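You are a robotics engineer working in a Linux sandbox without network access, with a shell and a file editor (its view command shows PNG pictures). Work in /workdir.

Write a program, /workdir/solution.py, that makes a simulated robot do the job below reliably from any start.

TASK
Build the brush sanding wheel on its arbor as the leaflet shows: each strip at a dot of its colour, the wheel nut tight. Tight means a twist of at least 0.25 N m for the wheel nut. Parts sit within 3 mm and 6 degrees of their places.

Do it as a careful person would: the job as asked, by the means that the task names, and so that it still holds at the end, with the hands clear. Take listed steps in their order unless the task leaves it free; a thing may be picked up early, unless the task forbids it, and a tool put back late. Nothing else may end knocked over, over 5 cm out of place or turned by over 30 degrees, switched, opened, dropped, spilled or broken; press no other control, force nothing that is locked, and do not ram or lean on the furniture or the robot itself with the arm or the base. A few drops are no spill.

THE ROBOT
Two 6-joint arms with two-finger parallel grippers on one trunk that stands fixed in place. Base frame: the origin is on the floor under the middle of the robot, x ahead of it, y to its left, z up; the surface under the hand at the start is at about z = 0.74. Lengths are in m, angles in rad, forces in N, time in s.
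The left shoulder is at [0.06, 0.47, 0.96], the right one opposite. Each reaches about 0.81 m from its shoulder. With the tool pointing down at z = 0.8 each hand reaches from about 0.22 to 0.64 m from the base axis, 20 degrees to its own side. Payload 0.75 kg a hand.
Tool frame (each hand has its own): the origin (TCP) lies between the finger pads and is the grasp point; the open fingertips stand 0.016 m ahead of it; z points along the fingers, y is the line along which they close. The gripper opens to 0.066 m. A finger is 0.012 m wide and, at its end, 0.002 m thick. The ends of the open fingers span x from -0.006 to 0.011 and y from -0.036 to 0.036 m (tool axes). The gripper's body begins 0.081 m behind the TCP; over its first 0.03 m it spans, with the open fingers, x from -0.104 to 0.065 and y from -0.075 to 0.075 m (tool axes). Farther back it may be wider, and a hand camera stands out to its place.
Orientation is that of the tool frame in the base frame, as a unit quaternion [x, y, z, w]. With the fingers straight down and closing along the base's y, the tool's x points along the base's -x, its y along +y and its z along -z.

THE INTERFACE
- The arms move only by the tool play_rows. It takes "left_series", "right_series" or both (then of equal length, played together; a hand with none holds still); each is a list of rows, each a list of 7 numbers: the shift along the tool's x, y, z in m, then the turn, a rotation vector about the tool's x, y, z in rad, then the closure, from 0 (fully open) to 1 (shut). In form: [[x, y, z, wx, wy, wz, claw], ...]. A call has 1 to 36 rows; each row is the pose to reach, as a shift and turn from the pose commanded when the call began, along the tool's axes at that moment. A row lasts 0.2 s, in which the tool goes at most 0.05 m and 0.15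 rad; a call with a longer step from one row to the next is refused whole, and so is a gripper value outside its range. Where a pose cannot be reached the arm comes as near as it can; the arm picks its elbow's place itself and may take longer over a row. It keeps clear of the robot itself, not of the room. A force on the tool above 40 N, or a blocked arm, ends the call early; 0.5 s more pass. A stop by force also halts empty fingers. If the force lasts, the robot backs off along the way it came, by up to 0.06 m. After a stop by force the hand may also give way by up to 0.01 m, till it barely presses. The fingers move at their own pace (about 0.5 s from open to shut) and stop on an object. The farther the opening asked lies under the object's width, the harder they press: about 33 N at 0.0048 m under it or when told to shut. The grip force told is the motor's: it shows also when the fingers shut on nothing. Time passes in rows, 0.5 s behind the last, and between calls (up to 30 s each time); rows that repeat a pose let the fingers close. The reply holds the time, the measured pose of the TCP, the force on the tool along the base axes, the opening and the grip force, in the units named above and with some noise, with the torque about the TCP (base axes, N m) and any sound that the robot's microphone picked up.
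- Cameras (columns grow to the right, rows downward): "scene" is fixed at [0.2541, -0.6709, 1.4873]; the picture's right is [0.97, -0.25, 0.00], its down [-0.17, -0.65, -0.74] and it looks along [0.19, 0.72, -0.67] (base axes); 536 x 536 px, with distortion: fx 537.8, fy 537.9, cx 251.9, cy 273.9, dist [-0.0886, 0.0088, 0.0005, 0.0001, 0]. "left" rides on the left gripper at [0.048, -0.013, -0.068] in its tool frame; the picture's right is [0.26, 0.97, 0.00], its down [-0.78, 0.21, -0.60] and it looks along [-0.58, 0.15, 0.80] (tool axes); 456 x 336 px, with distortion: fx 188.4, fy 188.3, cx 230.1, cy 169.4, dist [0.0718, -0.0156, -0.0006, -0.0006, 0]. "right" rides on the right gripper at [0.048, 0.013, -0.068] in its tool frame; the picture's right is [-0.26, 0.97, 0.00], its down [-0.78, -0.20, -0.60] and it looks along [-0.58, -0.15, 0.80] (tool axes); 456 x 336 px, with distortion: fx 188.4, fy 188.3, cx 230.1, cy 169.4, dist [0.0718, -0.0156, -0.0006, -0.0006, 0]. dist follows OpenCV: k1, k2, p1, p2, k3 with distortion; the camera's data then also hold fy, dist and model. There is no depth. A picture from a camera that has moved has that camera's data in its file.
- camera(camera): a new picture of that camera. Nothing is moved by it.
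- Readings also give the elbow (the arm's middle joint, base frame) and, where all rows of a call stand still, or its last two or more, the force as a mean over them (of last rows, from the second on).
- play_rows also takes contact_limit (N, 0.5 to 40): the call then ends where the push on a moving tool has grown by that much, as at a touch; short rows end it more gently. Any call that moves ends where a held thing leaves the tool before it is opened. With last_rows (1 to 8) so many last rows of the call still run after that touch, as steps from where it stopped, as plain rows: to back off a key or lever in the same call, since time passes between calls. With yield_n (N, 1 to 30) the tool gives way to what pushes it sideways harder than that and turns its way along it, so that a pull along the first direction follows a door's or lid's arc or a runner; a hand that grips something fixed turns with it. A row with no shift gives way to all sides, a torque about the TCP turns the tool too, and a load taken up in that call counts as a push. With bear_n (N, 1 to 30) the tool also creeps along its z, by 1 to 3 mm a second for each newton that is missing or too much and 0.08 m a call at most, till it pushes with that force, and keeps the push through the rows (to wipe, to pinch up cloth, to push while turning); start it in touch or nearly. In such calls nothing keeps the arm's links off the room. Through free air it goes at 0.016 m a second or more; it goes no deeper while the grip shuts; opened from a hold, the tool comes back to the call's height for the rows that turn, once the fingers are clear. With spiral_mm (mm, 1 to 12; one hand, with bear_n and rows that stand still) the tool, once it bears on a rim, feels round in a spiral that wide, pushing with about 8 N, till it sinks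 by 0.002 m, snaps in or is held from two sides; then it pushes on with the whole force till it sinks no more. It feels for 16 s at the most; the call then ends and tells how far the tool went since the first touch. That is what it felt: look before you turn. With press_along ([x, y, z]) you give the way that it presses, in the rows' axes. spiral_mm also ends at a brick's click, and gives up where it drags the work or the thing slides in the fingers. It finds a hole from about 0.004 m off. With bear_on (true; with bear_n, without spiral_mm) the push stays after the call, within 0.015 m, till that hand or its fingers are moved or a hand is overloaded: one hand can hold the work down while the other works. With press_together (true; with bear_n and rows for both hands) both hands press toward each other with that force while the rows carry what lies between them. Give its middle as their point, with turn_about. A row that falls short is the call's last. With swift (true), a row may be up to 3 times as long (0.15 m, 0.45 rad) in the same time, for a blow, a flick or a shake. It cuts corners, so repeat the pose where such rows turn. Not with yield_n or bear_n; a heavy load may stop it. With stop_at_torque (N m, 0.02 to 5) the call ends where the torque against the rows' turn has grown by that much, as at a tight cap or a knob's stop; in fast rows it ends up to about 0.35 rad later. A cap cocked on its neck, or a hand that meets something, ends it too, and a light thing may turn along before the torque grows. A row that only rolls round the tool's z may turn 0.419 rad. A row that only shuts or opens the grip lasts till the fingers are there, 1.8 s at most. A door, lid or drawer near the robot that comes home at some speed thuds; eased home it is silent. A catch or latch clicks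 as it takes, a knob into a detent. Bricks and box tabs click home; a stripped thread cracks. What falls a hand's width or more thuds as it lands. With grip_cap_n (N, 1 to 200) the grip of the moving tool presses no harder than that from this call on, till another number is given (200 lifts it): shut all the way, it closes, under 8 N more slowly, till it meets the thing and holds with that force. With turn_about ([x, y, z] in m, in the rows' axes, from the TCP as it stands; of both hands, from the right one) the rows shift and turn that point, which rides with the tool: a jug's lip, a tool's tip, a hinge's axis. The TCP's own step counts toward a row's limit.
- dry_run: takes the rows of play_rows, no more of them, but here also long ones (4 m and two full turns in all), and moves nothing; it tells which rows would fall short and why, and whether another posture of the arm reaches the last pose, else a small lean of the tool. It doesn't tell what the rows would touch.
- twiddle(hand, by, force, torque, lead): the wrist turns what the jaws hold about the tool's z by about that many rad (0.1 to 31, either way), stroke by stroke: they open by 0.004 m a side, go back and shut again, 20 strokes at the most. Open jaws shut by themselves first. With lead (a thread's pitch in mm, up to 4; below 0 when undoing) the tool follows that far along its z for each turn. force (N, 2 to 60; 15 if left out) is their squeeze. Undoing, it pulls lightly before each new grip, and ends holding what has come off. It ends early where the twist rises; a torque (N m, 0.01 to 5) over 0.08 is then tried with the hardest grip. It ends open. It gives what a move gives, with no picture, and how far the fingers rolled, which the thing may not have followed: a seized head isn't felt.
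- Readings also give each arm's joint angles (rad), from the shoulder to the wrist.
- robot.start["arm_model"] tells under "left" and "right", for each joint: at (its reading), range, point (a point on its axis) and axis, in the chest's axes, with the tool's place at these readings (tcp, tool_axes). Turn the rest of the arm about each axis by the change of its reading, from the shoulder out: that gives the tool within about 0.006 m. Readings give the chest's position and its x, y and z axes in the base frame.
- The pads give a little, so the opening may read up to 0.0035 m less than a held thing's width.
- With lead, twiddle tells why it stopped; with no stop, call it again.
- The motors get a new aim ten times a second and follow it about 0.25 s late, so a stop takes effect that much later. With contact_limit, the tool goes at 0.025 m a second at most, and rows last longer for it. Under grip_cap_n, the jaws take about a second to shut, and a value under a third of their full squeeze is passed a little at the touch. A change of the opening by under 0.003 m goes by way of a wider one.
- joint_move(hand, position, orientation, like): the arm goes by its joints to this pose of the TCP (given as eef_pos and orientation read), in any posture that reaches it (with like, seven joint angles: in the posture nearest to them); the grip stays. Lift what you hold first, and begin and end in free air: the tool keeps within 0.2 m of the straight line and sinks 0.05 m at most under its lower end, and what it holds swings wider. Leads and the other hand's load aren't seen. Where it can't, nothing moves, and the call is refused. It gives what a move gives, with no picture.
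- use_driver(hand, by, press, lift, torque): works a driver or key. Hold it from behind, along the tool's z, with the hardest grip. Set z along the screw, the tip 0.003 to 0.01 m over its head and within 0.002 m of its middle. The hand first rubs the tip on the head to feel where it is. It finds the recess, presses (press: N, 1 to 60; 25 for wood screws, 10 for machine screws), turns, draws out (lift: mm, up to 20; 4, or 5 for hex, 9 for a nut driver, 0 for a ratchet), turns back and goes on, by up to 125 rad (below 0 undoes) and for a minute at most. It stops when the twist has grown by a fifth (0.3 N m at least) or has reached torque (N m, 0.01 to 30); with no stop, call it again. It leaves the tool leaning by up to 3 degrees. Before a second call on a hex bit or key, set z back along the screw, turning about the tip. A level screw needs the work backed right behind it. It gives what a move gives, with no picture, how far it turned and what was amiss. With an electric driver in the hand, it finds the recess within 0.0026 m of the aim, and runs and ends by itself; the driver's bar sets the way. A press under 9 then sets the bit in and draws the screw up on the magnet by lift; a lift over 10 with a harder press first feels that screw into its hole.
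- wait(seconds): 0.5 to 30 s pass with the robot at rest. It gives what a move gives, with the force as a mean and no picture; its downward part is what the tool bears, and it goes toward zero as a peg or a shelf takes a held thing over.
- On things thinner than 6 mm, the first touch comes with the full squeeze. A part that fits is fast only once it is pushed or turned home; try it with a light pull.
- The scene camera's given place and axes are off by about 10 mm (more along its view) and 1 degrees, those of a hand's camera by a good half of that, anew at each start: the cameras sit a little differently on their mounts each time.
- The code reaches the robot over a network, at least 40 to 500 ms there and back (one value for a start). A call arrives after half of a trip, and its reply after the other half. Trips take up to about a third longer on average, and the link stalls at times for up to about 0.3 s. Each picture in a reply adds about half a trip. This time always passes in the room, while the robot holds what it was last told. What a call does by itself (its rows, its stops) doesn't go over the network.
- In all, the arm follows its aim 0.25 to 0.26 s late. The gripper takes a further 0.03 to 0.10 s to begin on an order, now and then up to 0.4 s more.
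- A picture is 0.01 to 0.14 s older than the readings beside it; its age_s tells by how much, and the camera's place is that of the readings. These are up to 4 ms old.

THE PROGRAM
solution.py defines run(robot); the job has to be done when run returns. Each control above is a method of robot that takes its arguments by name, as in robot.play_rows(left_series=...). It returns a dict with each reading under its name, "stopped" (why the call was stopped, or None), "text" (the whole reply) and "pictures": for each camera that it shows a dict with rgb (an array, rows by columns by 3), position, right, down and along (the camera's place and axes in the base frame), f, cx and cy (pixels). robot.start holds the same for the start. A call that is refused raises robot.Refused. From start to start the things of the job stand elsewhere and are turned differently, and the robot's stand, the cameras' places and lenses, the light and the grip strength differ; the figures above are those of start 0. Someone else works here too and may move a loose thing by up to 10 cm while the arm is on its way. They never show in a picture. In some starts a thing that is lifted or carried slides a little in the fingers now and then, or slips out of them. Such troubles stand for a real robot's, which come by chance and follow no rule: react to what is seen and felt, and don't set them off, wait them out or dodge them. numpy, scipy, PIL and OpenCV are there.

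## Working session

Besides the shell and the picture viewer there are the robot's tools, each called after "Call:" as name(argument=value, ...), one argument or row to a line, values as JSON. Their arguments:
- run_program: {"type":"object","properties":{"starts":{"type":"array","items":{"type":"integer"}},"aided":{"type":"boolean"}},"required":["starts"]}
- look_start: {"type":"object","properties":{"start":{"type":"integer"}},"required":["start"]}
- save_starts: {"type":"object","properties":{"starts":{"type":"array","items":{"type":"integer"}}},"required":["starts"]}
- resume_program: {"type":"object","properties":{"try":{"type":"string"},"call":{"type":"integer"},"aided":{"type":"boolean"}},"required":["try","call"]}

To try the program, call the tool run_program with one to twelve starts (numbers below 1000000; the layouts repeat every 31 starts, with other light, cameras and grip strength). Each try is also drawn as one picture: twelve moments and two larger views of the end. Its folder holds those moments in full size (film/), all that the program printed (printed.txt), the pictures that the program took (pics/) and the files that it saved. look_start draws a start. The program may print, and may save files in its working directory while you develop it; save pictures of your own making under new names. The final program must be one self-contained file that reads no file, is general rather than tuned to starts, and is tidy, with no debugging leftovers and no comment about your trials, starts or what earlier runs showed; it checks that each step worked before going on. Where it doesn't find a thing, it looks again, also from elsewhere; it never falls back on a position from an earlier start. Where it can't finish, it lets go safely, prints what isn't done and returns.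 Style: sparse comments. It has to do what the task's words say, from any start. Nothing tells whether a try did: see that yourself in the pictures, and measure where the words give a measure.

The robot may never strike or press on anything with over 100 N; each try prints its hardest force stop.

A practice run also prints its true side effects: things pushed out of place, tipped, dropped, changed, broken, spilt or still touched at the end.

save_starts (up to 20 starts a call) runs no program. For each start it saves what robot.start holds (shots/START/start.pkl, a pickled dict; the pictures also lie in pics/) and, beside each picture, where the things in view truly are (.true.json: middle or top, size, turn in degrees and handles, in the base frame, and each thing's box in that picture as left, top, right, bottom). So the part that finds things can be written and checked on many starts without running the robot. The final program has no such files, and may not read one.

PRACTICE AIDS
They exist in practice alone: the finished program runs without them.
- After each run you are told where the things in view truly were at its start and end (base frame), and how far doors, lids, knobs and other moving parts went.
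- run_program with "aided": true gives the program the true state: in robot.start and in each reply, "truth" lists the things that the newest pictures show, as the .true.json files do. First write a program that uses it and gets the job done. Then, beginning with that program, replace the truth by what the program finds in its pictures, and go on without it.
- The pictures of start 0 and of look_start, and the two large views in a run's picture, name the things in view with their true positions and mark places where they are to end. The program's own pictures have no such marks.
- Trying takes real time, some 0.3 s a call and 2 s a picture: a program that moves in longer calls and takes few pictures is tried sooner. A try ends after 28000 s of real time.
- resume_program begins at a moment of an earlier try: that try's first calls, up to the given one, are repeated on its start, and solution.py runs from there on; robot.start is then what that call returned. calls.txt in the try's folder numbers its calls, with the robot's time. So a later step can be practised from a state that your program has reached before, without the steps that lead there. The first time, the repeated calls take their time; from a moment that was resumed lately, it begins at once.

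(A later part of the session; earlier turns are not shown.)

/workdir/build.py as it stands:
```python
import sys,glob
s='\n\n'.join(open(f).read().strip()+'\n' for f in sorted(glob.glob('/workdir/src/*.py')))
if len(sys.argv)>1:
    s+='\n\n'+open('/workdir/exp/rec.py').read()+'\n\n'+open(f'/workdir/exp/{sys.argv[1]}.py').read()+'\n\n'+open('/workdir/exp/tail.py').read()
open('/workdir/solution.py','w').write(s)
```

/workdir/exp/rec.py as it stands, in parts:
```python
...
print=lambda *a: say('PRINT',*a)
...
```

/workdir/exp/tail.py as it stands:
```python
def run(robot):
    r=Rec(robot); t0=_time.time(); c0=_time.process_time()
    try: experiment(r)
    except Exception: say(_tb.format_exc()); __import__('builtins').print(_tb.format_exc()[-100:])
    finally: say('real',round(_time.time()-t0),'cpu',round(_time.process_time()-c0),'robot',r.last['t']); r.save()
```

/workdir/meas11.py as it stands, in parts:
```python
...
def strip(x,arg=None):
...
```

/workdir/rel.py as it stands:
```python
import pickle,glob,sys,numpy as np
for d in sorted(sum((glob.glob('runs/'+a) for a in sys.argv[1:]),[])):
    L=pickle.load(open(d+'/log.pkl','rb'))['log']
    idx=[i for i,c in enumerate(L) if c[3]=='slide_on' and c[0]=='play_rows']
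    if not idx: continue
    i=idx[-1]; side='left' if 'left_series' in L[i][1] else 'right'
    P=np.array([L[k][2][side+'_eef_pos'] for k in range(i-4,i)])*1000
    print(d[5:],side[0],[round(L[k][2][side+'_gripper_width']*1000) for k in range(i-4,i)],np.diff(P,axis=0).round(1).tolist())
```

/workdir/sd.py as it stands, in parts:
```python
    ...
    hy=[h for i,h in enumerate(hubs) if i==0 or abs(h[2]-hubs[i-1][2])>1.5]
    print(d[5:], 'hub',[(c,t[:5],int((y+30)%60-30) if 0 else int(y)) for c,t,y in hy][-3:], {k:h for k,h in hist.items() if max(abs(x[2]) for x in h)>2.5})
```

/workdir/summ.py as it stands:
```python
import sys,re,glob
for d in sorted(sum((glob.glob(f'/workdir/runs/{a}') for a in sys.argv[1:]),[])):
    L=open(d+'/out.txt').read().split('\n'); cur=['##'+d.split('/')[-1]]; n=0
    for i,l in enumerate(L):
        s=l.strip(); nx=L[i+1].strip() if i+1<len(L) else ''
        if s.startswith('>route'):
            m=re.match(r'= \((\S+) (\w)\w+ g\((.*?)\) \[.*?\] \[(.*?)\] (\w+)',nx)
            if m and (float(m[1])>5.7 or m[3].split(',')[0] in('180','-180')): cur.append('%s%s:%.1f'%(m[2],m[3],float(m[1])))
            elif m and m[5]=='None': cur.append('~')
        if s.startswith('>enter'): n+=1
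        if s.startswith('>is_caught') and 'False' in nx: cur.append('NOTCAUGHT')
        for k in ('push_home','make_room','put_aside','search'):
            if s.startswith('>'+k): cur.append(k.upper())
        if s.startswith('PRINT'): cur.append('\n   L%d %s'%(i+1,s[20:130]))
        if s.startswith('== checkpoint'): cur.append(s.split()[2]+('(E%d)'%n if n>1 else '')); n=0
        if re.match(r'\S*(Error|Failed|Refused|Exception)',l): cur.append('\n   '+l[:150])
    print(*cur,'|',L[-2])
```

Call:
run_program(
  starts=[3008,3009,3010,3011,3012,3013,3014,3015,3016,3017,3018,3019],
  aided=true,
)

```text
start 3008: the program ran to its end; ended at 1788 s after 642 calls; force stops 0; side effects: none; picture: runs/042_start3008/film.png
truly, at the start (base frame, m): spacer collar middle [0.258, 0.111, 0.748], turned -56.0 degrees; flange middle [0.713, 0.277, 0.745], turned -107.0 degrees; flange middle [0.425, 0.116, 0.745], turned 68.0 degrees; slotted hub middle [0.543, -0.167, 0.77], turned -50.0 degrees; coarse brush strip middle [0.424, 0.357, 0.778], turned -82.0 degrees; coarse brush strip middle [0.464, 0.362, 0.778], turned -82.0 degrees; coarse brush strip middle [0.503, 0.367, 0.778], turned -82.0 degrees; coarse brush strip middle [0.543, 0.373, 0.778], turned -82.0 degrees; coarse brush strip middle [0.583, 0.378, 0.778], turned -82.0 degrees; coarse brush strip middle [0.622, 0.383, 0.778], turned -82.0 degrees; fine brush strip middle [0.459, -0.29, 0.778], turned -96.0 degrees; fine brush strip middle [0.499, -0.295, 0.778], turned -96.0 degrees; fine brush strip middle [0.539, -0.299, 0.778], turned -96.0 degrees; fine brush strip middle [0.579, -0.303, 0.778], turned -96.0 degrees; fine brush strip middle [0.618, -0.307, 0.778], turned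 -96.0 degrees; fine brush strip middle [0.658, -0.311, 0.778], turned -96.0 degrees
truly, at the end (base frame, m): flange middle [0.525, 0.032, 0.845], turned 117.0 degrees; slotted hub middle [0.525, 0.032, 0.81], turned 32.0 degrees; coarse brush strip middle [0.526, -0.015, 0.81], turned -88.0 degrees; coarse brush strip middle [0.565, 0.057, 0.81], turned 32.0 degrees; coarse brush strip middle [0.524, 0.079, 0.81], turned 92.0 degrees; coarse brush strip middle [0.566, 0.01, 0.81], turned -28.0 degrees; coarse brush strip middle [0.485, 0.007, 0.81], turned -148.0 degrees; coarse brush strip middle [0.484, 0.054, 0.81], turned 152.0 degrees; fine brush strip middle [0.478, 0.03, 0.81], turned -178.0 degrees; fine brush strip middle [0.548, 0.073, 0.81], turned 61.0 degrees; fine brush strip middle [0.5, 0.072, 0.81], turned 122.0 degrees; fine brush strip middle [0.503, -0.009, 0.81], turned -117.0 degrees; fine brush strip middle [0.572, 0.033, 0.81], turned 2.0 degrees; fine brush strip middle [0.55, -0.008, 0.81], turned -58.0 degrees; wheel nut middle [0.524, 0.032, 0.862], turned 164.0 degrees; coarse strip rack middle [0.524, 0.371, 0.752], turned -82.0 degrees

start 3009: the program ran to its end; ended at 1649 s after 627 calls; force stops 0; side effects: none; picture: runs/042_start3009/film.png
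truly, at the start (base frame, m): spacer collar middle [0.426, 0.141, 0.748], turned -26.0 degrees; flange middle [0.755, 0.361, 0.745], turned 153.0 degrees; flange middle [0.312, 0.138, 0.745], turned -126.0 degrees; slotted hub middle [0.46, -0.078, 0.77], turned -62.0 degrees; coarse brush strip middle [0.371, 0.305, 0.778], turned -77.0 degrees; coarse brush strip middle [0.41, 0.314, 0.778], turned -77.0 degrees; coarse brush strip middle [0.449, 0.323, 0.778], turned -77.0 degrees; coarse brush strip middle [0.488, 0.332, 0.778], turned -77.0 degrees; coarse brush strip middle [0.527, 0.341, 0.778], turned -77.0 degrees; coarse brush strip middle [0.566, 0.35, 0.778], turned -77.0 degrees; fine brush strip middle [0.503, -0.274, 0.778], turned -93.0 degrees; fine brush strip middle [0.543, -0.276, 0.778], turned -93.0 degrees; fine brush strip middle [0.583, -0.278, 0.778], turned -93.0 degrees; fine brush strip middle [0.623, -0.28, 0.778], turned -93.0 degrees; fine brush strip middle [0.662, -0.281, 0.778], turned -93.0 degrees; fine brush strip middle [0.702, -0.283, 0.778], turned -93.0 degrees
truly, at the end (base frame, m): flange middle [0.525, 0.032, 0.775], turned 81.0 degrees; flange middle [0.525, 0.032, 0.845], turned -16.0 degrees; slotted hub middle [0.525, 0.032, 0.81], turned -32.0 degrees; coarse brush strip middle [0.485, 0.057, 0.81], turned 148.0 degrees; coarse brush strip middle [0.527, 0.079, 0.81], turned 88.0 degrees; coarse brush strip middle [0.566, 0.054, 0.81], turned 28.0 degrees; coarse brush strip middle [0.523, -0.015, 0.81], turned -92.0 degrees; coarse brush strip middle [0.565, 0.007, 0.81], turned -32.0 degrees; coarse brush strip middle [0.484, 0.01, 0.81], turned -151.0 degrees; fine brush strip middle [0.503, 0.074, 0.81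], turned 118.0 degrees; fine brush strip middle [0.55, 0.072, 0.81], turned 58.0 degrees; fine brush strip middle [0.572, 0.03, 0.81], turned -2.0 degrees; fine brush strip middle [0.478, 0.034, 0.81], turned 178.0 degrees; fine brush strip middle [0.5, -0.008, 0.81], turned -122.0 degrees; fine brush strip middle [0.546, -0.01, 0.81], turned -64.0 degrees; wheel nut middle [0.526, 0.032, 0.862], turned -11.0 degrees

start 3010: the program ran to its end; ended at 1901 s after 670 calls; force stops 0; side effects: none; picture: runs/042_start3010/film.png
truly, at the start (base frame, m): spacer collar middle [0.436, 0.086, 0.748], turned 128.0 degrees; flange middle [0.598, 0.266, 0.745], turned -62.0 degrees; flange middle [0.606, 0.106, 0.745], turned -76.0 degrees; slotted hub middle [0.442, 0.448, 0.77], turned -59.0 degrees; coarse brush strip middle [0.328, 0.179, 0.778], turned -60.0 degrees; coarse brush strip middle [0.363, 0.199, 0.778], turned -60.0 degrees; coarse brush strip middle [0.398, 0.219, 0.778], turned -60.0 degrees; coarse brush strip middle [0.432, 0.239, 0.778], turned -60.0 degrees; coarse brush strip middle [0.467, 0.259, 0.778], turned -60.0 degrees; coarse brush strip middle [0.502, 0.279, 0.778], turned -60.0 degrees; fine brush strip middle [0.509, -0.315, 0.778], turned -85.0 degrees; fine brush strip middle [0.549, -0.311, 0.778], turned -85.0 degrees; fine brush strip middle [0.589, -0.308, 0.778], turned -85.0 degrees; fine brush strip middle [0.628, -0.305, 0.778], turned -85.0 degrees; fine brush strip middle [0.668, -0.302, 0.778], turned -85.0 degrees; fine brush strip middle [0.708, -0.298, 0.778], turned -85.0 degrees
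truly, at the end (base frame, m): flange middle [0.526, 0.032, 0.845], turned -24.0 degrees; slotted hub middle [0.525, 0.032, 0.81], turned -30.0 degrees; coarse brush strip middle [0.485, 0.008, 0.81], turned -150.0 degrees; coarse brush strip middle [0.525, 0.079, 0.81], turned 90.0 degrees; coarse brush strip middle [0.484, 0.055, 0.81], turned 150.0 degrees; coarse brush strip middle [0.525, -0.015, 0.81], turned -90.0 degrees; coarse brush strip middle [0.566, 0.009, 0.81], turned -30.0 degrees; fine brush strip middle [0.478, 0.032, 0.81], turned -180.0 degrees; fine brush strip middle [0.502, -0.009, 0.81], turned -120.0 degrees; fine brush strip middle [0.549, 0.073, 0.81], turned 60.0 degrees; fine brush strip middle [0.502, 0.072, 0.81], turned 120.0 degrees; fine brush strip middle [0.572, 0.032, 0.81], turned 0.0 degrees; fine brush strip middle [0.548, -0.009, 0.81], turned -61.0 degrees; wheel nut middle [0.525, 0.031, 0.862], turned -79.0 degrees; coarse strip rack middle [0.414, 0.228, 0.752], turned -60.0 degrees

start 3011: the program ran to its end; ended at 1850 s after 656 calls; force stops 0; side effects: none; picture: runs/042_start3011/film.png
truly, at the start (base frame, m): spacer collar middle [0.417, 0.141, 0.748], turned 138.0 degrees; flange middle [0.386, 0.043, 0.745], turned -70.0 degrees; flange middle [0.712, -0.271, 0.745], turned -144.0 degrees; slotted hub middle [0.636, 0.093, 0.77], turned -172.0 degrees; coarse brush strip middle [0.333, 0.305, 0.778], turned -90.0 degrees; coarse brush strip middle [0.373, 0.305, 0.778], turned -90.0 degrees; coarse brush strip middle [0.413, 0.305, 0.778], turned -90.0 degrees; coarse brush strip middle [0.453, 0.305, 0.778], turned -90.0 degrees; coarse brush strip middle [0.493, 0.305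, 0.778], turned -90.0 degrees; coarse brush strip middle [0.533, 0.304, 0.778], turned -90.0 degrees; fine brush strip middle [0.378, -0.281, 0.778], turned -60.0 degrees; fine brush strip middle [0.412, -0.261, 0.778], turned -60.0 degrees; fine brush strip middle [0.447, -0.241, 0.778], turned -60.0 degrees; fine brush strip middle [0.481, -0.221, 0.778], turned -60.0 degrees; fine brush strip middle [0.516, -0.201, 0.778], turned -60.0 degrees; fine brush strip middle [0.55, -0.18, 0.778], turned -60.0 degrees
truly, at the end (base frame, m): flange middle [0.525, 0.032, 0.845], turned -108.0 degrees; slotted hub middle [0.525, 0.032, 0.81], turned 150.0 degrees; coarse brush strip middle [0.525, 0.079, 0.81], turned 90.0 degrees; coarse brush strip middle [0.484, 0.055, 0.81], turned 150.0 degrees; coarse brush strip middle [0.525, -0.015, 0.81], turned -90.0 degrees; coarse brush strip middle [0.566, 0.008, 0.81], turned -30.0 degrees; coarse brush strip middle [0.484, 0.008, 0.81], turned -150.0 degrees; fine brush strip middle [0.548, 0.072, 0.81], turned 60.0 degrees; fine brush strip middle [0.502, 0.072, 0.81], turned 120.0 degrees; fine brush strip middle [0.478, 0.032, 0.81], turned -180.0 degrees; fine brush strip middle [0.501, -0.009, 0.81], turned -120.0 degrees; fine brush strip middle [0.572, 0.032, 0.81], turned 1.0 degrees; fine brush strip middle [0.549, -0.009, 0.81], turned -59.0 degrees; wheel nut middle [0.526, 0.032, 0.862], turned 18.0 degrees; coarse strip rack middle [0.433, 0.305, 0.752], turned -90.0 degrees; fine strip rack middle [0.465, -0.23, 0.752], turned -60.0 degrees

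start 3012: the program ran to its end; ended at 1605 s after 604 calls; force stops 0; side effects: none; picture: runs/042_start3012/film.png
truly, at the start (base frame, m): spacer collar middle [0.256, 0.225, 0.748], turned 45.0 degrees; flange middle [0.519, 0.211, 0.745], turned -161.0 degrees; flange middle [0.568, -0.07, 0.745], turned -79.0 degrees; slotted hub middle [0.377, 0.149, 0.77], turned -53.0 degrees; coarse brush strip middle [0.48, 0.411, 0.778], turned -116.0 degrees; coarse brush strip middle [0.516, 0.394, 0.778], turned -116.0 degrees; coarse brush strip middle [0.552, 0.376, 0.778], turned -116.0 degrees; coarse brush strip middle [0.588, 0.359, 0.778], turned -116.0 degrees; coarse brush strip middle [0.624, 0.342, 0.778], turned -116.0 degrees; coarse brush strip middle [0.66, 0.324, 0.778], turned -116.0 degrees; fine brush strip middle [0.387, -0.292, 0.778], turned -100.0 degrees; fine brush strip middle [0.426, -0.299, 0.778], turned -100.0 degrees; fine brush strip middle [0.465, -0.306, 0.778], turned -100.0 degrees; fine brush strip middle [0.505, -0.313, 0.778], turned -100.0 degrees; fine brush strip middle [0.544, -0.321, 0.778], turned -100.0 degrees; fine brush strip middle [0.583, -0.328, 0.778], turned -100.0 degrees
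truly, at the end (base frame, m): flange middle [0.525, 0.032, 0.845], turned -93.0 degrees; slotted hub middle [0.525, 0.032, 0.81], turned 29.0 degrees; coarse brush strip middle [0.526, 0.079, 0.81], turned 89.0 degrees; coarse brush strip middle [0.524, -0.015, 0.81], turned -91.0 degrees; coarse brush strip middle [0.565, 0.008, 0.81], turned -31.0 degrees; coarse brush strip middle [0.484, 0.009, 0.81], turned -151.0 degrees; coarse brush strip middle [0.485, 0.056, 0.81], turned 149.0 degrees; fine brush strip middle [0.548, -0.009, 0.81], turned -61.0 degrees; fine brush strip middle [0.502, 0.073, 0.81], turned 119.0 degrees; fine brush strip middle [0.478, 0.032, 0.81], turned 180.0 degrees; fine brush strip middle [0.501, -0.009, 0.81], turned -121.0 degrees; fine brush strip middle [0.572, 0.031, 0.81], turned 0.0 degrees; wheel nut middle [0.526, 0.033, 0.862], turned 61.0 degrees; fine strip rack middle [0.485, -0.309, 0.752], turned -100.0 degrees; coarse strip rack middle [0.57, 0.369, 0.752], turned -116.0 degrees

start 3013: the program ran to its end; ended at 1687 s after 618 calls; force stops 1, the hardest at 40 N; side effects: none; picture: runs/042_start3013/film.png
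truly, at the start (base frame, m): spacer collar middle [0.6, 0.123, 0.748], turned -12.0 degrees; flange middle [0.529, -0.095, 0.745], turned -170.0 degrees; flange middle [0.426, 0.117, 0.745], turned 73.0 degrees; slotted hub middle [0.443, 0.444, 0.77], turned -44.0 degrees; coarse brush strip middle [0.436, 0.289, 0.778], turned -82.0 degrees; coarse brush strip middle [0.476, 0.295, 0.778], turned -82.0 degrees; coarse brush strip middle [0.515, 0.3, 0.778], turned -82.0 degrees; coarse brush strip middle [0.555, 0.306, 0.778], turned -82.0 degrees; coarse brush strip middle [0.594, 0.311, 0.778], turned -82.0 degrees; coarse brush strip middle [0.634, 0.317, 0.778], turned -82.0 degrees; fine brush strip middle [0.364, -0.287, 0.778], turned -92.0 degrees; fine brush strip middle [0.404, -0.288, 0.778], turned -92.0 degrees; fine brush strip middle [0.444, -0.29, 0.778], turned -92.0 degrees; fine brush strip middle [0.484, -0.291, 0.778], turned -92.0 degrees; fine brush strip middle [0.524, -0.293, 0.778], turned -92.0 degrees; fine brush strip middle [0.564, -0.295, 0.778], turned -92.0 degrees
truly, at the end (base frame, m): flange middle [0.525, 0.032, 0.845], turned 62.0 degrees; slotted hub middle [0.525, 0.032, 0.81], turned 30.0 degrees; coarse brush strip middle [0.566, 0.055, 0.81], turned 29.0 degrees; coarse brush strip middle [0.526, 0.079, 0.81], turned 90.0 degrees; coarse brush strip middle [0.525, -0.015, 0.81], turned -89.0 degrees; coarse brush strip middle [0.484, 0.009, 0.81], turned -150.0 degrees; coarse brush strip middle [0.566, 0.008, 0.81], turned -30.0 degrees; coarse brush strip middle [0.485, 0.056, 0.81], turned 149.0 degrees; fine brush strip middle [0.548, -0.009, 0.81], turned -60.0 degrees; fine brush strip middle [0.502,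 0.073, 0.81], turned 120.0 degrees; fine brush strip middle [0.478, 0.032, 0.81], turned -180.0 degrees; fine brush strip middle [0.549, 0.072, 0.81], turned 60.0 degrees; fine brush strip middle [0.501, -0.009, 0.81], turned -120.0 degrees; fine brush strip middle [0.572, 0.032, 0.81], turned 0.0 degrees; wheel nut middle [0.525, 0.033, 0.862], turned 109.0 degrees; fine strip rack middle [0.464, -0.29, 0.752], turned -92.0 degrees

start 3014: the program ran to its end; ended at 1694 s after 654 calls; force stops 0; side effects: none; picture: runs/042_start3014/film.png
truly, at the start (base frame, m): spacer collar middle [0.434, 0.072, 0.748], turned 36.0 degrees; flange middle [0.496, -0.129, 0.745], turned -97.0 degrees; flange middle [0.352, 0.075, 0.745], turned 89.0 degrees; slotted hub middle [0.6, -0.086, 0.77], turned 155.0 degrees; coarse brush strip middle [0.345, 0.36, 0.778], turned -116.0 degrees; coarse brush strip middle [0.38, 0.343, 0.778], turned -116.0 degrees; coarse brush strip middle [0.416, 0.325, 0.778], turned -116.0 degrees; coarse brush strip middle [0.452, 0.307, 0.778], turned -116.0 degrees; coarse brush strip middle [0.488, 0.29, 0.778], turned -116.0 degrees; coarse brush strip middle [0.524, 0.272, 0.778], turned -116.0 degrees; fine brush strip middle [0.317, -0.272, 0.778], turned -104.0 degrees; fine brush strip middle [0.356, -0.282, 0.778], turned -104.0 degrees; fine brush strip middle [0.395, -0.292, 0.778], turned -104.0 degrees; fine brush strip middle [0.433, -0.302, 0.778], turned -104.0 degrees; fine brush strip middle [0.472, -0.311, 0.778], turned -104.0 degrees; fine brush strip middle [0.511, -0.321, 0.778], turned -104.0 degrees
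truly, at the end (base frame, m): flange middle [0.525, 0.031, 0.845], turned 168.0 degrees; slotted hub middle [0.525, 0.032, 0.81], turned 151.0 degrees; coarse brush strip middle [0.526, -0.015, 0.81], turned -89.0 degrees; coarse brush strip middle [0.524, 0.079, 0.81], turned 91.0 degrees; coarse brush strip middle [0.566, 0.009, 0.81], turned -29.0 degrees; coarse brush strip middle [0.566, 0.056, 0.81], turned 30.0 degrees; coarse brush strip middle [0.484, 0.055, 0.81], turned 151.0 degrees; coarse brush strip middle [0.484, 0.008, 0.81], turned -150.0 degrees; fine brush strip middle [0.548, 0.073, 0.81], turned 61.0 degrees; fine brush strip middle [0.549, -0.009, 0.81], turned -59.0 degrees; fine brush strip middle [0.501, 0.072, 0.81], turned 121.0 degrees; fine brush strip middle [0.478, 0.031, 0.81], turned -179.0 degrees; fine brush strip middle [0.572, 0.032, 0.81], turned -1.0 degrees; fine brush strip middle [0.502, -0.009, 0.81], turned -119.0 degrees; wheel nut middle [0.526, 0.031, 0.862], turned -21.0 degrees; coarse strip rack middle [0.435, 0.317, 0.752], turned -116.0 degrees

start 3015: the program ran to its end; ended at 1842 s after 669 calls; force stops 1, the hardest at 40 N; side effects: none; picture: runs/042_start3015/film.png
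truly, at the start (base frame, m): spacer collar middle [0.58, 0.211, 0.748], turned 126.0 degrees; flange middle [0.697, 0.312, 0.745], turned -72.0 degrees; flange middle [0.614, 0.081, 0.745], turned -9.0 degrees; slotted hub middle [0.353, 0.246, 0.77], turned -64.0 degrees; coarse brush strip middle [0.396, 0.377, 0.778], turned -99.0 degrees; coarse brush strip middle [0.436, 0.371, 0.778], turned -99.0 degrees; coarse brush strip middle [0.475, 0.365, 0.778], turned -99.0 degrees; coarse brush strip middle [0.515, 0.358, 0.778], turned -99.0 degrees; coarse brush strip middle [0.555, 0.352, 0.778], turned -99.0 degrees; coarse brush strip middle [0.594, 0.346, 0.778], turned -99.0 degrees; fine brush strip middle [0.326, -0.312, 0.778], turned -84.0 degrees; fine brush strip middle [0.365, -0.309, 0.778], turned -84.0 degrees; fine brush strip middle [0.405, -0.305, 0.778], turned -84.0 degrees; fine brush strip middle [0.445, -0.301, 0.778], turned -84.0 degrees; fine brush strip middle [0.485, -0.297, 0.778], turned -84.0 degrees; fine brush strip middle [0.525, -0.293, 0.778], turned -84.0 degrees
truly, at the end (base frame, m): flange middle [0.525, 0.032, 0.845], turned -109.0 degrees; flange middle [0.525, 0.032, 0.775], turned 1.0 degrees; slotted hub middle [0.525, 0.032, 0.81], turned 34.0 degrees; coarse brush strip middle [0.567, 0.011, 0.81], turned -27.0 degrees; coarse brush strip middle [0.526, -0.015, 0.81], turned -90.0 degrees; coarse brush strip middle [0.523, 0.079, 0.81], turned 92.0 degrees; coarse brush strip middle [0.564, 0.058, 0.81], turned 33.0 degrees; coarse brush strip middle [0.486, 0.006, 0.81], turned -147.0 degrees; coarse brush strip middle [0.483, 0.053, 0.81], turned 153.0 degrees; fine brush strip middle [0.478, 0.03, 0.81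], turned -178.0 degrees; fine brush strip middle [0.55, -0.008, 0.81], turned -58.0 degrees; fine brush strip middle [0.546, 0.074, 0.81], turned 63.0 degrees; fine brush strip middle [0.503, -0.01, 0.81], turned -118.0 degrees; fine brush strip middle [0.499, 0.071, 0.81], turned 123.0 degrees; fine brush strip middle [0.572, 0.034, 0.81], turned 3.0 degrees; wheel nut middle [0.526, 0.032, 0.862], turned 18.0 degrees

start 3016: the program ran to its end; ended at 1749 s after 608 calls; force stops 0; side effects: none; picture: runs/042_start3016/film.png
truly, at the start (base frame, m): spacer collar middle [0.305, 0.057, 0.748], turned -162.0 degrees; flange middle [0.364, -0.06, 0.745], turned -115.0 degrees; flange middle [0.591, -0.061, 0.745], turned 124.0 degrees; slotted hub middle [0.661, 0.376, 0.77], turned -51.0 degrees; coarse brush strip middle [0.363, 0.305, 0.778], turned -77.0 degrees; coarse brush strip middle [0.402, 0.314, 0.778], turned -77.0 degrees; coarse brush strip middle [0.441, 0.323, 0.778], turned -77.0 degrees; coarse brush strip middle [0.48, 0.332, 0.778], turned -77.0 degrees; coarse brush strip middle [0.519, 0.341, 0.778], turned -77.0 degrees; coarse brush strip middle [0.558, 0.35, 0.778], turned -77.0 degrees; fine brush strip middle [0.444, -0.249, 0.778], turned -81.0 degrees; fine brush strip middle [0.484, -0.243, 0.778], turned -81.0 degrees; fine brush strip middle [0.523, -0.237, 0.778], turned -81.0 degrees; fine brush strip middle [0.563, -0.231, 0.778], turned -81.0 degrees; fine brush strip middle [0.602, -0.225, 0.778], turned -81.0 degrees; fine brush strip middle [0.642, -0.219, 0.778], turned -81.0 degrees
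truly, at the end (base frame, m): flange middle [0.525, 0.032, 0.845], turned -40.0 degrees; slotted hub middle [0.525, 0.032, 0.81], turned -89.0 degrees; coarse brush strip middle [0.484, 0.055, 0.81], turned 151.0 degrees; coarse brush strip middle [0.524, 0.079, 0.81], turned 91.0 degrees; coarse brush strip middle [0.525, -0.015, 0.81], turned -89.0 degrees; coarse brush strip middle [0.566, 0.009, 0.81], turned -29.0 degrees; coarse brush strip middle [0.485, 0.008, 0.81], turned -149.0 degrees; fine brush strip middle [0.478, 0.031, 0.81], turned -179.0 degrees; fine brush strip middle [0.548, 0.073, 0.81], turned 61.0 degrees; fine brush strip middle [0.502, -0.009, 0.81], turned -119.0 degrees; fine brush strip middle [0.572, 0.032, 0.81], turned 0.0 degrees; fine brush strip middle [0.501, 0.072, 0.81], turned 121.0 degrees; fine brush strip middle [0.549, -0.008, 0.81], turned -59.0 degrees; wheel nut middle [0.526, 0.032, 0.862], turned -9.0 degrees; coarse strip rack middle [0.46, 0.33, 0.752], turned -77.0 degrees; fine strip rack middle [0.545, -0.233, 0.752], turned -81.0 degrees

start 3017: the program ran to its end; ended at 1775 s after 591 calls; force stops 0; side effects: none; picture: runs/042_start3017/film.png
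truly, at the start (base frame, m): spacer collar middle [0.585, 0.108, 0.748], turned -82.0 degrees; flange middle [0.312, -0.029, 0.745], turned 161.0 degrees; flange middle [0.58, -0.164, 0.745], turned 160.0 degrees; slotted hub middle [0.388, 0.088, 0.77], turned -50.0 degrees; coarse brush strip middle [0.418, 0.219, 0.778], turned -74.0 degrees; coarse brush strip middle [0.456, 0.231, 0.778], turned -74.0 degrees; coarse brush strip middle [0.495, 0.242, 0.778], turned -74.0 degrees; coarse brush strip middle [0.533, 0.253, 0.778], turned -74.0 degrees; coarse brush strip middle [0.571, 0.264, 0.778], turned -74.0 degrees; coarse brush strip middle [0.61, 0.275, 0.778], turned -74.0 degrees; fine brush strip middle [0.398, -0.269, 0.778], turned -90.0 degrees; fine brush strip middle [0.438, -0.269, 0.778], turned -90.0 degrees; fine brush strip middle [0.478, -0.268, 0.778], turned -90.0 degrees; fine brush strip middle [0.518, -0.268, 0.778], turned -90.0 degrees; fine brush strip middle [0.558, -0.268, 0.778], turned -90.0 degrees; fine brush strip middle [0.598, -0.268, 0.778], turned -90.0 degrees
truly, at the end (base frame, m): flange middle [0.525, 0.032, 0.845], turned -99.0 degrees; slotted hub middle [0.525, 0.032, 0.81], turned 27.0 degrees; coarse brush strip middle [0.527, 0.079, 0.81], turned 87.0 degrees; coarse brush strip middle [0.567, 0.054, 0.81], turned 28.0 degrees; coarse brush strip middle [0.523, -0.015, 0.81], turned -93.0 degrees; coarse brush strip middle [0.565, 0.007, 0.81], turned -33.0 degrees; coarse brush strip middle [0.483, 0.01, 0.81], turned -152.0 degrees; coarse brush strip middle [0.485, 0.057, 0.81], turned 147.0 degrees; fine brush strip middle [0.504, 0.074, 0.81], turned 117.0 degrees; fine brush strip middle [0.478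, 0.034, 0.81], turned 177.0 degrees; fine brush strip middle [0.55, 0.072, 0.81], turned 58.0 degrees; fine brush strip middle [0.5, -0.008, 0.81], turned -123.0 degrees; fine brush strip middle [0.572, 0.03, 0.81], turned -3.0 degrees; fine brush strip middle [0.547, -0.01, 0.81], turned -62.0 degrees; wheel nut middle [0.526, 0.032, 0.862], turned -7.0 degrees; fine strip rack middle [0.5, -0.267, 0.752], turned -90.0 degrees

start 3018: the program ran to its end; ended at 1751 s after 610 calls; force stops 0; side effects: none; picture: runs/042_start3018/film.png
truly, at the start (base frame, m): spacer collar middle [0.554, 0.213, 0.748], turned 168.0 degrees; flange middle [0.62, 0.059, 0.745], turned -140.0 degrees; flange middle [0.582, -0.141, 0.745], turned -142.0 degrees; slotted hub middle [0.468, 0.166, 0.77], turned -35.0 degrees; coarse brush strip middle [0.479, 0.347, 0.778], turned -90.0 degrees; coarse brush strip middle [0.519, 0.347, 0.778], turned -90.0 degrees; coarse brush strip middle [0.559, 0.347, 0.778], turned -90.0 degrees; coarse brush strip middle [0.599, 0.348, 0.778], turned -90.0 degrees; coarse brush strip middle [0.639, 0.348, 0.778], turned -90.0 degrees; coarse brush strip middle [0.679, 0.348, 0.778], turned -90.0 degrees; fine brush strip middle [0.49, -0.259, 0.778], turned -117.0 degrees; fine brush strip middle [0.526, -0.277, 0.778], turned -117.0 degrees; fine brush strip middle [0.561, -0.295, 0.778], turned -117.0 degrees; fine brush strip middle [0.597, -0.313, 0.778], turned -117.0 degrees; fine brush strip middle [0.632, -0.332, 0.778], turned -117.0 degrees; fine brush strip middle [0.668, -0.35, 0.778], turned -117.0 degrees
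truly, at the end (base frame, m): flange middle [0.525, 0.032, 0.845], turned -154.0 degrees; slotted hub middle [0.525, 0.032, 0.81], turned 30.0 degrees; coarse brush strip middle [0.525, 0.079, 0.81], turned 90.0 degrees; coarse brush strip middle [0.525, -0.015, 0.81], turned -90.0 degrees; coarse brush strip middle [0.566, 0.009, 0.81], turned -30.0 degrees; coarse brush strip middle [0.566, 0.056, 0.81], turned 30.0 degrees; coarse brush strip middle [0.484, 0.009, 0.81], turned -150.0 degrees; coarse brush strip middle [0.484, 0.056, 0.81], turned 150.0 degrees; fine brush strip middle [0.501, 0.073, 0.81], turned 120.0 degrees; fine brush strip middle [0.478, 0.032, 0.81], turned -180.0 degrees; fine brush strip middle [0.572, 0.032, 0.81], turned 0.0 degrees; fine brush strip middle [0.502, -0.009, 0.81], turned -120.0 degrees; fine brush strip middle [0.549, -0.009, 0.81], turned -60.0 degrees; wheel nut middle [0.524, 0.031, 0.862], turned -153.0 degrees; coarse strip rack middle [0.578, 0.348, 0.752], turned -89.0 degrees; fine strip rack middle [0.58, -0.304, 0.752], turned -117.0 degrees

start 3019: the program ran to its end; ended at 1941 s after 675 calls; force stops 0; side effects: none; picture: runs/042_start3019/film.png
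truly, at the start (base frame, m): spacer collar middle [0.352, -0.061, 0.748], turned 75.0 degrees; flange middle [0.377, 0.025, 0.745], turned -63.0 degrees; flange middle [0.541, -0.076, 0.745], turned -6.0 degrees; slotted hub middle [0.502, 0.224, 0.77], turned 79.0 degrees; coarse brush strip middle [0.463, 0.337, 0.778], turned -94.0 degrees; coarse brush strip middle [0.502, 0.334, 0.778], turned -94.0 degrees; coarse brush strip middle [0.542, 0.331, 0.778], turned -94.0 degrees; coarse brush strip middle [0.582, 0.328, 0.778], turned -94.0 degrees; coarse brush strip middle [0.622, 0.325, 0.778], turned -94.0 degrees; coarse brush strip middle [0.662, 0.321, 0.778], turned -94.0 degrees; fine brush strip middle [0.521, -0.324, 0.778], turned -76.0 degrees; fine brush strip middle [0.56, -0.315, 0.778], turned -76.0 degrees; fine brush strip middle [0.599, -0.305, 0.778], turned -76.0 degrees; fine brush strip middle [0.638, -0.296, 0.778], turned -76.0 degrees; fine brush strip middle [0.676, -0.286, 0.778], turned -76.0 degrees; fine brush strip middle [0.715, -0.277, 0.778], turned -76.0 degrees
truly, at the end (base frame, m): flange middle [0.525, 0.031, 0.845], turned -106.0 degrees; slotted hub middle [0.525, 0.032, 0.81], turned -30.0 degrees; coarse brush strip middle [0.485, 0.056, 0.81], turned 150.0 degrees; coarse brush strip middle [0.566, 0.008, 0.81], turned -30.0 degrees; coarse brush strip middle [0.525, -0.015, 0.81], turned -90.0 degrees; coarse brush strip middle [0.526, 0.079, 0.81], turned 89.0 degrees; coarse brush strip middle [0.566, 0.054, 0.81], turned 29.0 degrees; coarse brush strip middle [0.483, 0.01, 0.81], turned -154.0 degrees; fine brush strip middle [0.572, 0.032, 0.81], turned 0.0 degrees; fine brush strip middle [0.502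, 0.072, 0.81], turned 120.0 degrees; fine brush strip middle [0.501, -0.009, 0.81], turned -120.0 degrees; fine brush strip middle [0.478, 0.031, 0.81], turned -179.0 degrees; fine brush strip middle [0.549, -0.009, 0.81], turned -58.0 degrees; wheel nut middle [0.524, 0.031, 0.862], turned -153.0 degrees; coarse strip rack middle [0.562, 0.33, 0.752], turned -94.0 degrees
```

```bash
cd /workdir && python3 summ.py '042*' | cut -c1-330; python3 rel.py '042*'; sed -i "s/print(d\[5:\], 'hub'/print(d[5:], len(hist), 'hub'/" sd.py; python3 sd.py '042*'
```

```text
##042_start3008 stock s1 MAKE_ROOM MAKE_ROOM l0,40:6.2 f2 
   L85 the hub is not where it was. SEARCH h3 c4 c5 c6 c7 ~ c8 c9 f10 ~ f11 ~ f12 ~ f13 ~ f14 f15 
   L517 the flange is not where it was. SEARCH f16 w17 
   L629 uilt and its nut is tight. | real 1783 cpu 102 robot 1788.2
##042_start3009 stock s1 f2 h3 c4 c5 c6 c7 ~ c8 c9 ~ f10 ~ f11 r-90,25:5.8 f12 ~ f13(E2) ~ f14 f15 f16 w17 
   L608 uilt and its nut is tight. | real 1735 cpu 98 robot 1648.9
##042_start3010 stock s1(E2) f2 
   L81 the hub slipped out of the fingers. SEARCH h3 c4 c5 c6 c7 c8(E2) ~ c9 ~ f10 ~ f11 ~ f12 ~ f13 ~ f14 f15 f16 w17 
   L656 uilt and its nut is tight. | real 1877 cpu 98 robot 1900.4
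##042_start3011 stock s1 f2 h3 c4 c5 c6 c7(E2) ~ c8 c9(E2) ~ f10 ~ f11 ~ f12 ~ f13 ~ f14 f15 f16(E3) w17 
   L647 uilt and its nut is tight. | real 1855 cpu 107 robot 1850.2
##042_start3012 stock s1 f2 h3 c4 c5 ~ c6 ~ c7 c8 c9 f10 f11 f12 ~ f13 ~ f14 ~ f15 f16 w17 
   L586 uilt and its nut is tight. | real 1688 cpu 95 robot 1605.0
##042_start3013 stock 
   L22 the left arm stopped in row 1 (left hand): the force on the tool passed its limit at 40 N (the readings are fr SEARCH s1 f2 h3 c4(E2) c5 c6 c7 ~ c8 c9 f10 f11 f12 ~ f13 ~ f14 ~ f15 f16 w17 
   L614 uilt and its nut is tight. | real 1737 cpu 97 robot 1687.3
##042_start3014 stock s1 f2 h3 ~ c4 ~ c5 ~ c6 ~ c7 c8 ~ c9 ~ f10 f11 f12 f13 r89,30:6.0 f14 ~ f15 f16(E2) w17 
   L628 uilt and its nut is tight. | real 1750 cpu 115 robot 1694.4
##042_start3015 stock s1 f2 h3 ~ c4 ~ c5 ~ c6 ~ c7 c8 c9 ~ f10 f11 ~ f12 ~ f13 ~ f14 ~ f15 f16 w17 
   L633 uilt and its nut is tight. | real 1894 cpu 122 robot 1841.8
##042_start3016 stock s1 f2 h3 c4 c5 c6 c7(E2) ~ c8 c9 f10 ~ f11 ~ f12 ~ f13 ~ f14 f15 f16 w17 
   L592 uilt and its nut is tight. | real 1753 cpu 99 robot 1749.1
##042_start3017 stock s1 f2 h3 c4 c5 c6 ~ c7 c8 c9 f10 f11 ~ f12 ~ f13 ~ f14 f15 f16 w17 
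   L580 uilt and its nut is tight. | real 1805 cpu 94 robot 1775.2
##042_start3018 stock s1(E2) MAKE_ROOM l0,35:7.3 f2 h3 c4 c5 ~ c6 ~ c7 c8 c9 f10 f11 ~ f12 ~ f13 ~ f14 f15 f16(E2) w17 
   L607 uilt and its nut is tight. | real 1817 cpu 95 robot 1750.8
##042_start3019 stock s1 f2 h3 c4 ~ c5 c6 ~ c7 ~ c8 c9 ~ f10(E2) ~ f11 ~ f12 ~ f13 ~ f14 f15 f16(E3) w17 
   L652 uilt and its nut is tight. | real 1899 cpu 106 robot 1940.8
042_start3008 l [57, 57, 57, 65] [[0.0, 0.1, 0.0], [0.0, 0.2, 0.3], [1.8, -0.4, 0.9]]
042_start3009 l [56, 56, 56, 64] [[-0.2, 0.2, 0.1], [-0.2, 0.3, 0.0], [0.0, 0.0, 0.3]]
042_start3010 l [56, 56, 56, 66] [[0.4, 0.0, 0.0], [-0.1, 0.1, 0.1], [0.2, -0.2, 0.3]]
042_start3011 l [56, 56, 56, 66] [[-0.2, 0.1, 0.1], [0.0, 0.4, 0.1], [0.5, -0.1, 0.3]]
042_start3012 l [57, 57, 57, 65] [[0.0, 0.0, 0.1], [-0.1, 0.3, 0.3], [0.0, 0.1, 0.1]]
042_start3013 l [57, 57, 57, 65] [[0.1, -0.1, 0.0], [-0.3, -0.2, 0.1], [0.3, 0.2, 0.4]]
042_start3014 l [56, 56, 56, 64] [[0.0, 0.0, 0.0], [0.0, -0.1, 0.0], [0.1, 0.3, 0.0]]
042_start3015 l [57, 57, 57, 65] [[0.0, 0.2, 0.0], [-0.1, 0.0, 0.1], [0.0, 0.2, 0.0]]
042_start3016 l [57, 57, 57, 64] [[-0.3, 0.8, 0.4], [-0.1, -0.2, 0.0], [-0.1, 0.0, 0.0]]
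042_start3017 l [57, 57, 57, 65] [[-0.8, 0.3, 0.1], [0.2, 0.2, 0.3], [0.5, 0.4, -0.5]]
042_start3018 r [57, 57, 57, 65] [[0.1, -0.1, 0.0], [-0.6, -0.4, 0.3], [1.0, 1.0, 0.9]]
042_start3019 l [56, 56, 56, 64] [[-0.1, -0.1, 0.2], [0.1, 0.1, -0.2], [-0.9, 0.6, -0.2]]
042_start3008 12 hub [(153, 'is_se', 30)] {}
042_start3009 12 hub [(131, 'is_se', -30)] {}
042_start3010 12 hub [(148, 'is_se', -30)] {}
042_start3011 12 hub [(130, 'is_se', 150)] {}
042_start3012 12 hub [(134, 'is_se', 30)] {}
042_start3013 12 hub [(146, 'is_se', 30), (175, 'slot_', 27), (220, 'slot_', 30)] {8: [(220, 'slot_s', 3.0), (477, 'slot_s', 1.0)]}
042_start3014 12 hub [(131, 'is_se', 150)] {}
042_start3015 12 hub [(130, 'is_se', 30), (559, 'check', 34)] {8: [(168, 'slot_s', 1.0), (488, 'slot_s', -1.0), (559, 'check_', -4.0)]}
042_start3016 12 hub [(130, 'is_se', -90)] {}
042_start3017 12 hub [(132, 'is_se', 30)] {}
042_start3018 12 hub [(216, 'slot_', 28), (340, 'slot_', 30), (449, 'slot_', 31)] {}
042_start3019 12 hub [(133, 'is_se', -30), (341, 'check', -33)] {8: [(305, 'slot_s', 0.0), (557, 'is_sea', -4.0)], 11: [(523, 'slot_s', 3.0)]}
```

```bash
cd /workdir && sed -n 8,36p runs/042_start3013/out.txt | cut -c1-150; python3 - <<'E'
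import pickle,numpy as np
for run in ('042_start3013','042_start3015'):
    L=pickle.load(open(f'runs/{run}/log.pkl','rb'))['log']
    for i,(n,kw,rep,tag) in enumerate(L):
        if rep.get('stopped') and 'force' in rep['stopped']:
            for k in (i-2,i-1,i,i+1):
                n,kw,rep,tag=L[k]; s='left' if 'left_series' in kw or kw.get('hand')=='left' or kw.get('camera')=='left' else 'right'
                if n!='camera': print(run,k+1,tag,n,s,len(kw.get(s+'_series',[])),(rep['stopped'] or '')[:18],rep[s+'_wrist_force'],np.round(rep[s+'_joint angles'],2), rep[s+'_eef_pos'],rep[s+'_gripper_width'])
E
```

```text
rack [460.1 -292.1 740.0 -3]
plate [524.1 29.7 740.8 -0] [array([ 32.6,   3.1, -11.3, -63.7,  -8.1,  36.2]), array([-1.9,  0.8, -5. , -5.5, 21.7, 14. ])]
>attempt spacer collar . . @68 t109
 >slide_on spacer collar @68 t109
  >get_at spacer collar @68 t109
  >route spacer collar . 0.1352 @68 t109
   = (1.587 left g(0,40) [0.0 0.0 0.0 120] [524.1 29.7 754.8 110] 0)
  >pick left spacer collar g(0,40) [0.0 0.0 0.0 120] @68 t109
   see#32 spacer collar 0.83 94 [-0.8 -0.9 -0.3  0.6 -3.4 -0. ]
   miss [ 0.5  1.9 -0.3]
   miss [ 0.9  0.2 -0.3]
   >regain @74 t155
   ! Stopped the left arm stopped in row 1 (left hand): the force on the tool passed its limit at 40 N (the readings are from after the stop); the com
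  ! Stopped the left arm stopped in row 1 (left hand): the force on the tool passed its limit at 40 N (the readings are from after the stop); the comm
PRINT Trying again: the left arm stopped in row 1 (left hand): the force on the tool passed its limit at 40 N (the readings are from after the stop); 
 >slide_on spacer collar @75 t156
  >get_at spacer collar @75 t156
   >search spacer collar @75 t156
    >spot . spacer collar @81 t168
     spotted 3 (array([598.1, 118.2, 748.1]), 'up', array([ 0.,  0., 10.]), 'x', array([10., -0.,  0.]))
     = True
  >route spacer collar . 0.1352 @81 t168
   = (2.521 left g(0,35) [0.0 0.0 0.0 150] [524.1 29.7 754.8 120] 0)
  >pick left spacer collar g(0,35) [0.0 0.0 0.0 150] @81 t168
   see#36 spacer collar 0.75 95 [-0.9 -0.5  0.1  2.5 -4.3 -0. ]
   miss [-0.2 -0.1 -0.6]
  >check_hold left @89 t189
   held#37 2 best 0.87 [ 0.6 -0.   0.7 -3.3  6.   0. ]
  >enter left [524.1 29.7 845.0 120] 0.0007 True @91 t191
042_start3013 72 pick play_rows left 19  [-14.5, 7.0, 5.6] [ 0.43  0.97  0.    1.19  0.86  0.52 -1.23] [0.6087, 0.1348, 0.7621] 0.058
042_start3013 73 pick play_rows left 19  [-9.7, 5.0, 5.8] [ 0.43  0.98  0.    1.18  0.86  0.53 -1.23] [0.6092, 0.1331, 0.7622] 0.058
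042_start3013 74 pick play_rows left 1 stopped in row 1 ( [-5.1, 1.4, 0.6] [ 0.44  0.98  0.    1.18  0.85  0.53 -1.22] [0.6068, 0.1305, 0.7623] 0.0343
042_start3013 75 regain joint_move left 0  [4.5, -2.9, -2.4] [ 0.44  0.98  0.    1.18  0.85  0.53 -1.22] [0.6075, 0.1307, 0.7623] 0.0358
042_start3015 656 screw_down play_rows left 1  [8.9, -15.6, 5.0] [ 1.01  1.05  0.    0.62 -0.82  1.28  1.43] [0.5155, 0.0108, 0.8896] 0.0447
042_start3015 657 stroke play_rows left 29 stopped in row 13  [-3.1, 7.9, 0.1] [ 0.87  0.72  0.    1.28 -0.57  0.47  0.7 ] [0.5131, 0.0059, 0.8812] 0.0416
042_start3015 658 regain joint_move left 0  [1.4, -3.6, 0.1] [ 0.87  0.72  0.    1.28 -0.57  0.47  0.7 ] [0.5132, 0.0059, 0.8812] 0.0415
```

```bash
cd /workdir && python3 build.py && python3 - <<'E'
import ast,re
s=open('solution.py').read(); t=ast.parse(s)
names=[n.name for n in ast.walk(t) if isinstance(n,(ast.FunctionDef,ast.ClassDef))]
for n in t.body:
    if isinstance(n,ast.Assign):
        for x in n.targets: names+= [e.id for e in ast.walk(x) if isinstance(e,ast.Name)]
    if isinstance(n,(ast.Import,ast.ImportFrom)): names+=[(a.asname or a.name) for a in n.names]
print('unused:',[n for n in set(names) if len(re.findall(r'\b'+n+r'\b',s))<2])
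attrs=set(re.findall(r'self\.(\w+)',s)); print('attrs once:',[a for a in attrs if len(re.findall(r'\b'+a+r'\b',s))<2])
print([l.strip() for l in s.split('\n') if '#' in l and not l.strip().startswith('# ----')])
print([l.strip()[:100] for l in s.split('\n') if 'print(' in l])
print(max(map(len,s.split('\n'))), len(s.split('\n')))
E
head -22 solution.py; cp solution.py solution_043.py; rm -rf src_043; cp -r src src_043
```

```text
unused: []
attrs once: []
[]
['print(f"Looking again: {trouble}.")', 'print(f"Trying again: {trouble}.")', 'print("The wheel is built and its nut is tight.")', 'print(f"Not finished: {trouble}. Still to be fitted: {\', \'.join(left) or \'everything\'}.")']
130 2068
"""Builds the brush sanding wheel: collar, flange, hub, coarse strips, fine strips, flange, nut."""
import contextlib
import functools
import itertools

import cv2
import numpy as np
from scipy.optimize import least_squares, linear_sum_assignment
from scipy.spatial import ConvexHull
from scipy.spatial.transform import Rotation

MM = 0.001
DEG = np.pi / 180
TABLE = 0.74
UP = np.array([0.0, 0.0, 1.0])
cv2.setNumThreads(1)


class Failed(Exception):
    """A step that cannot be finished."""
```

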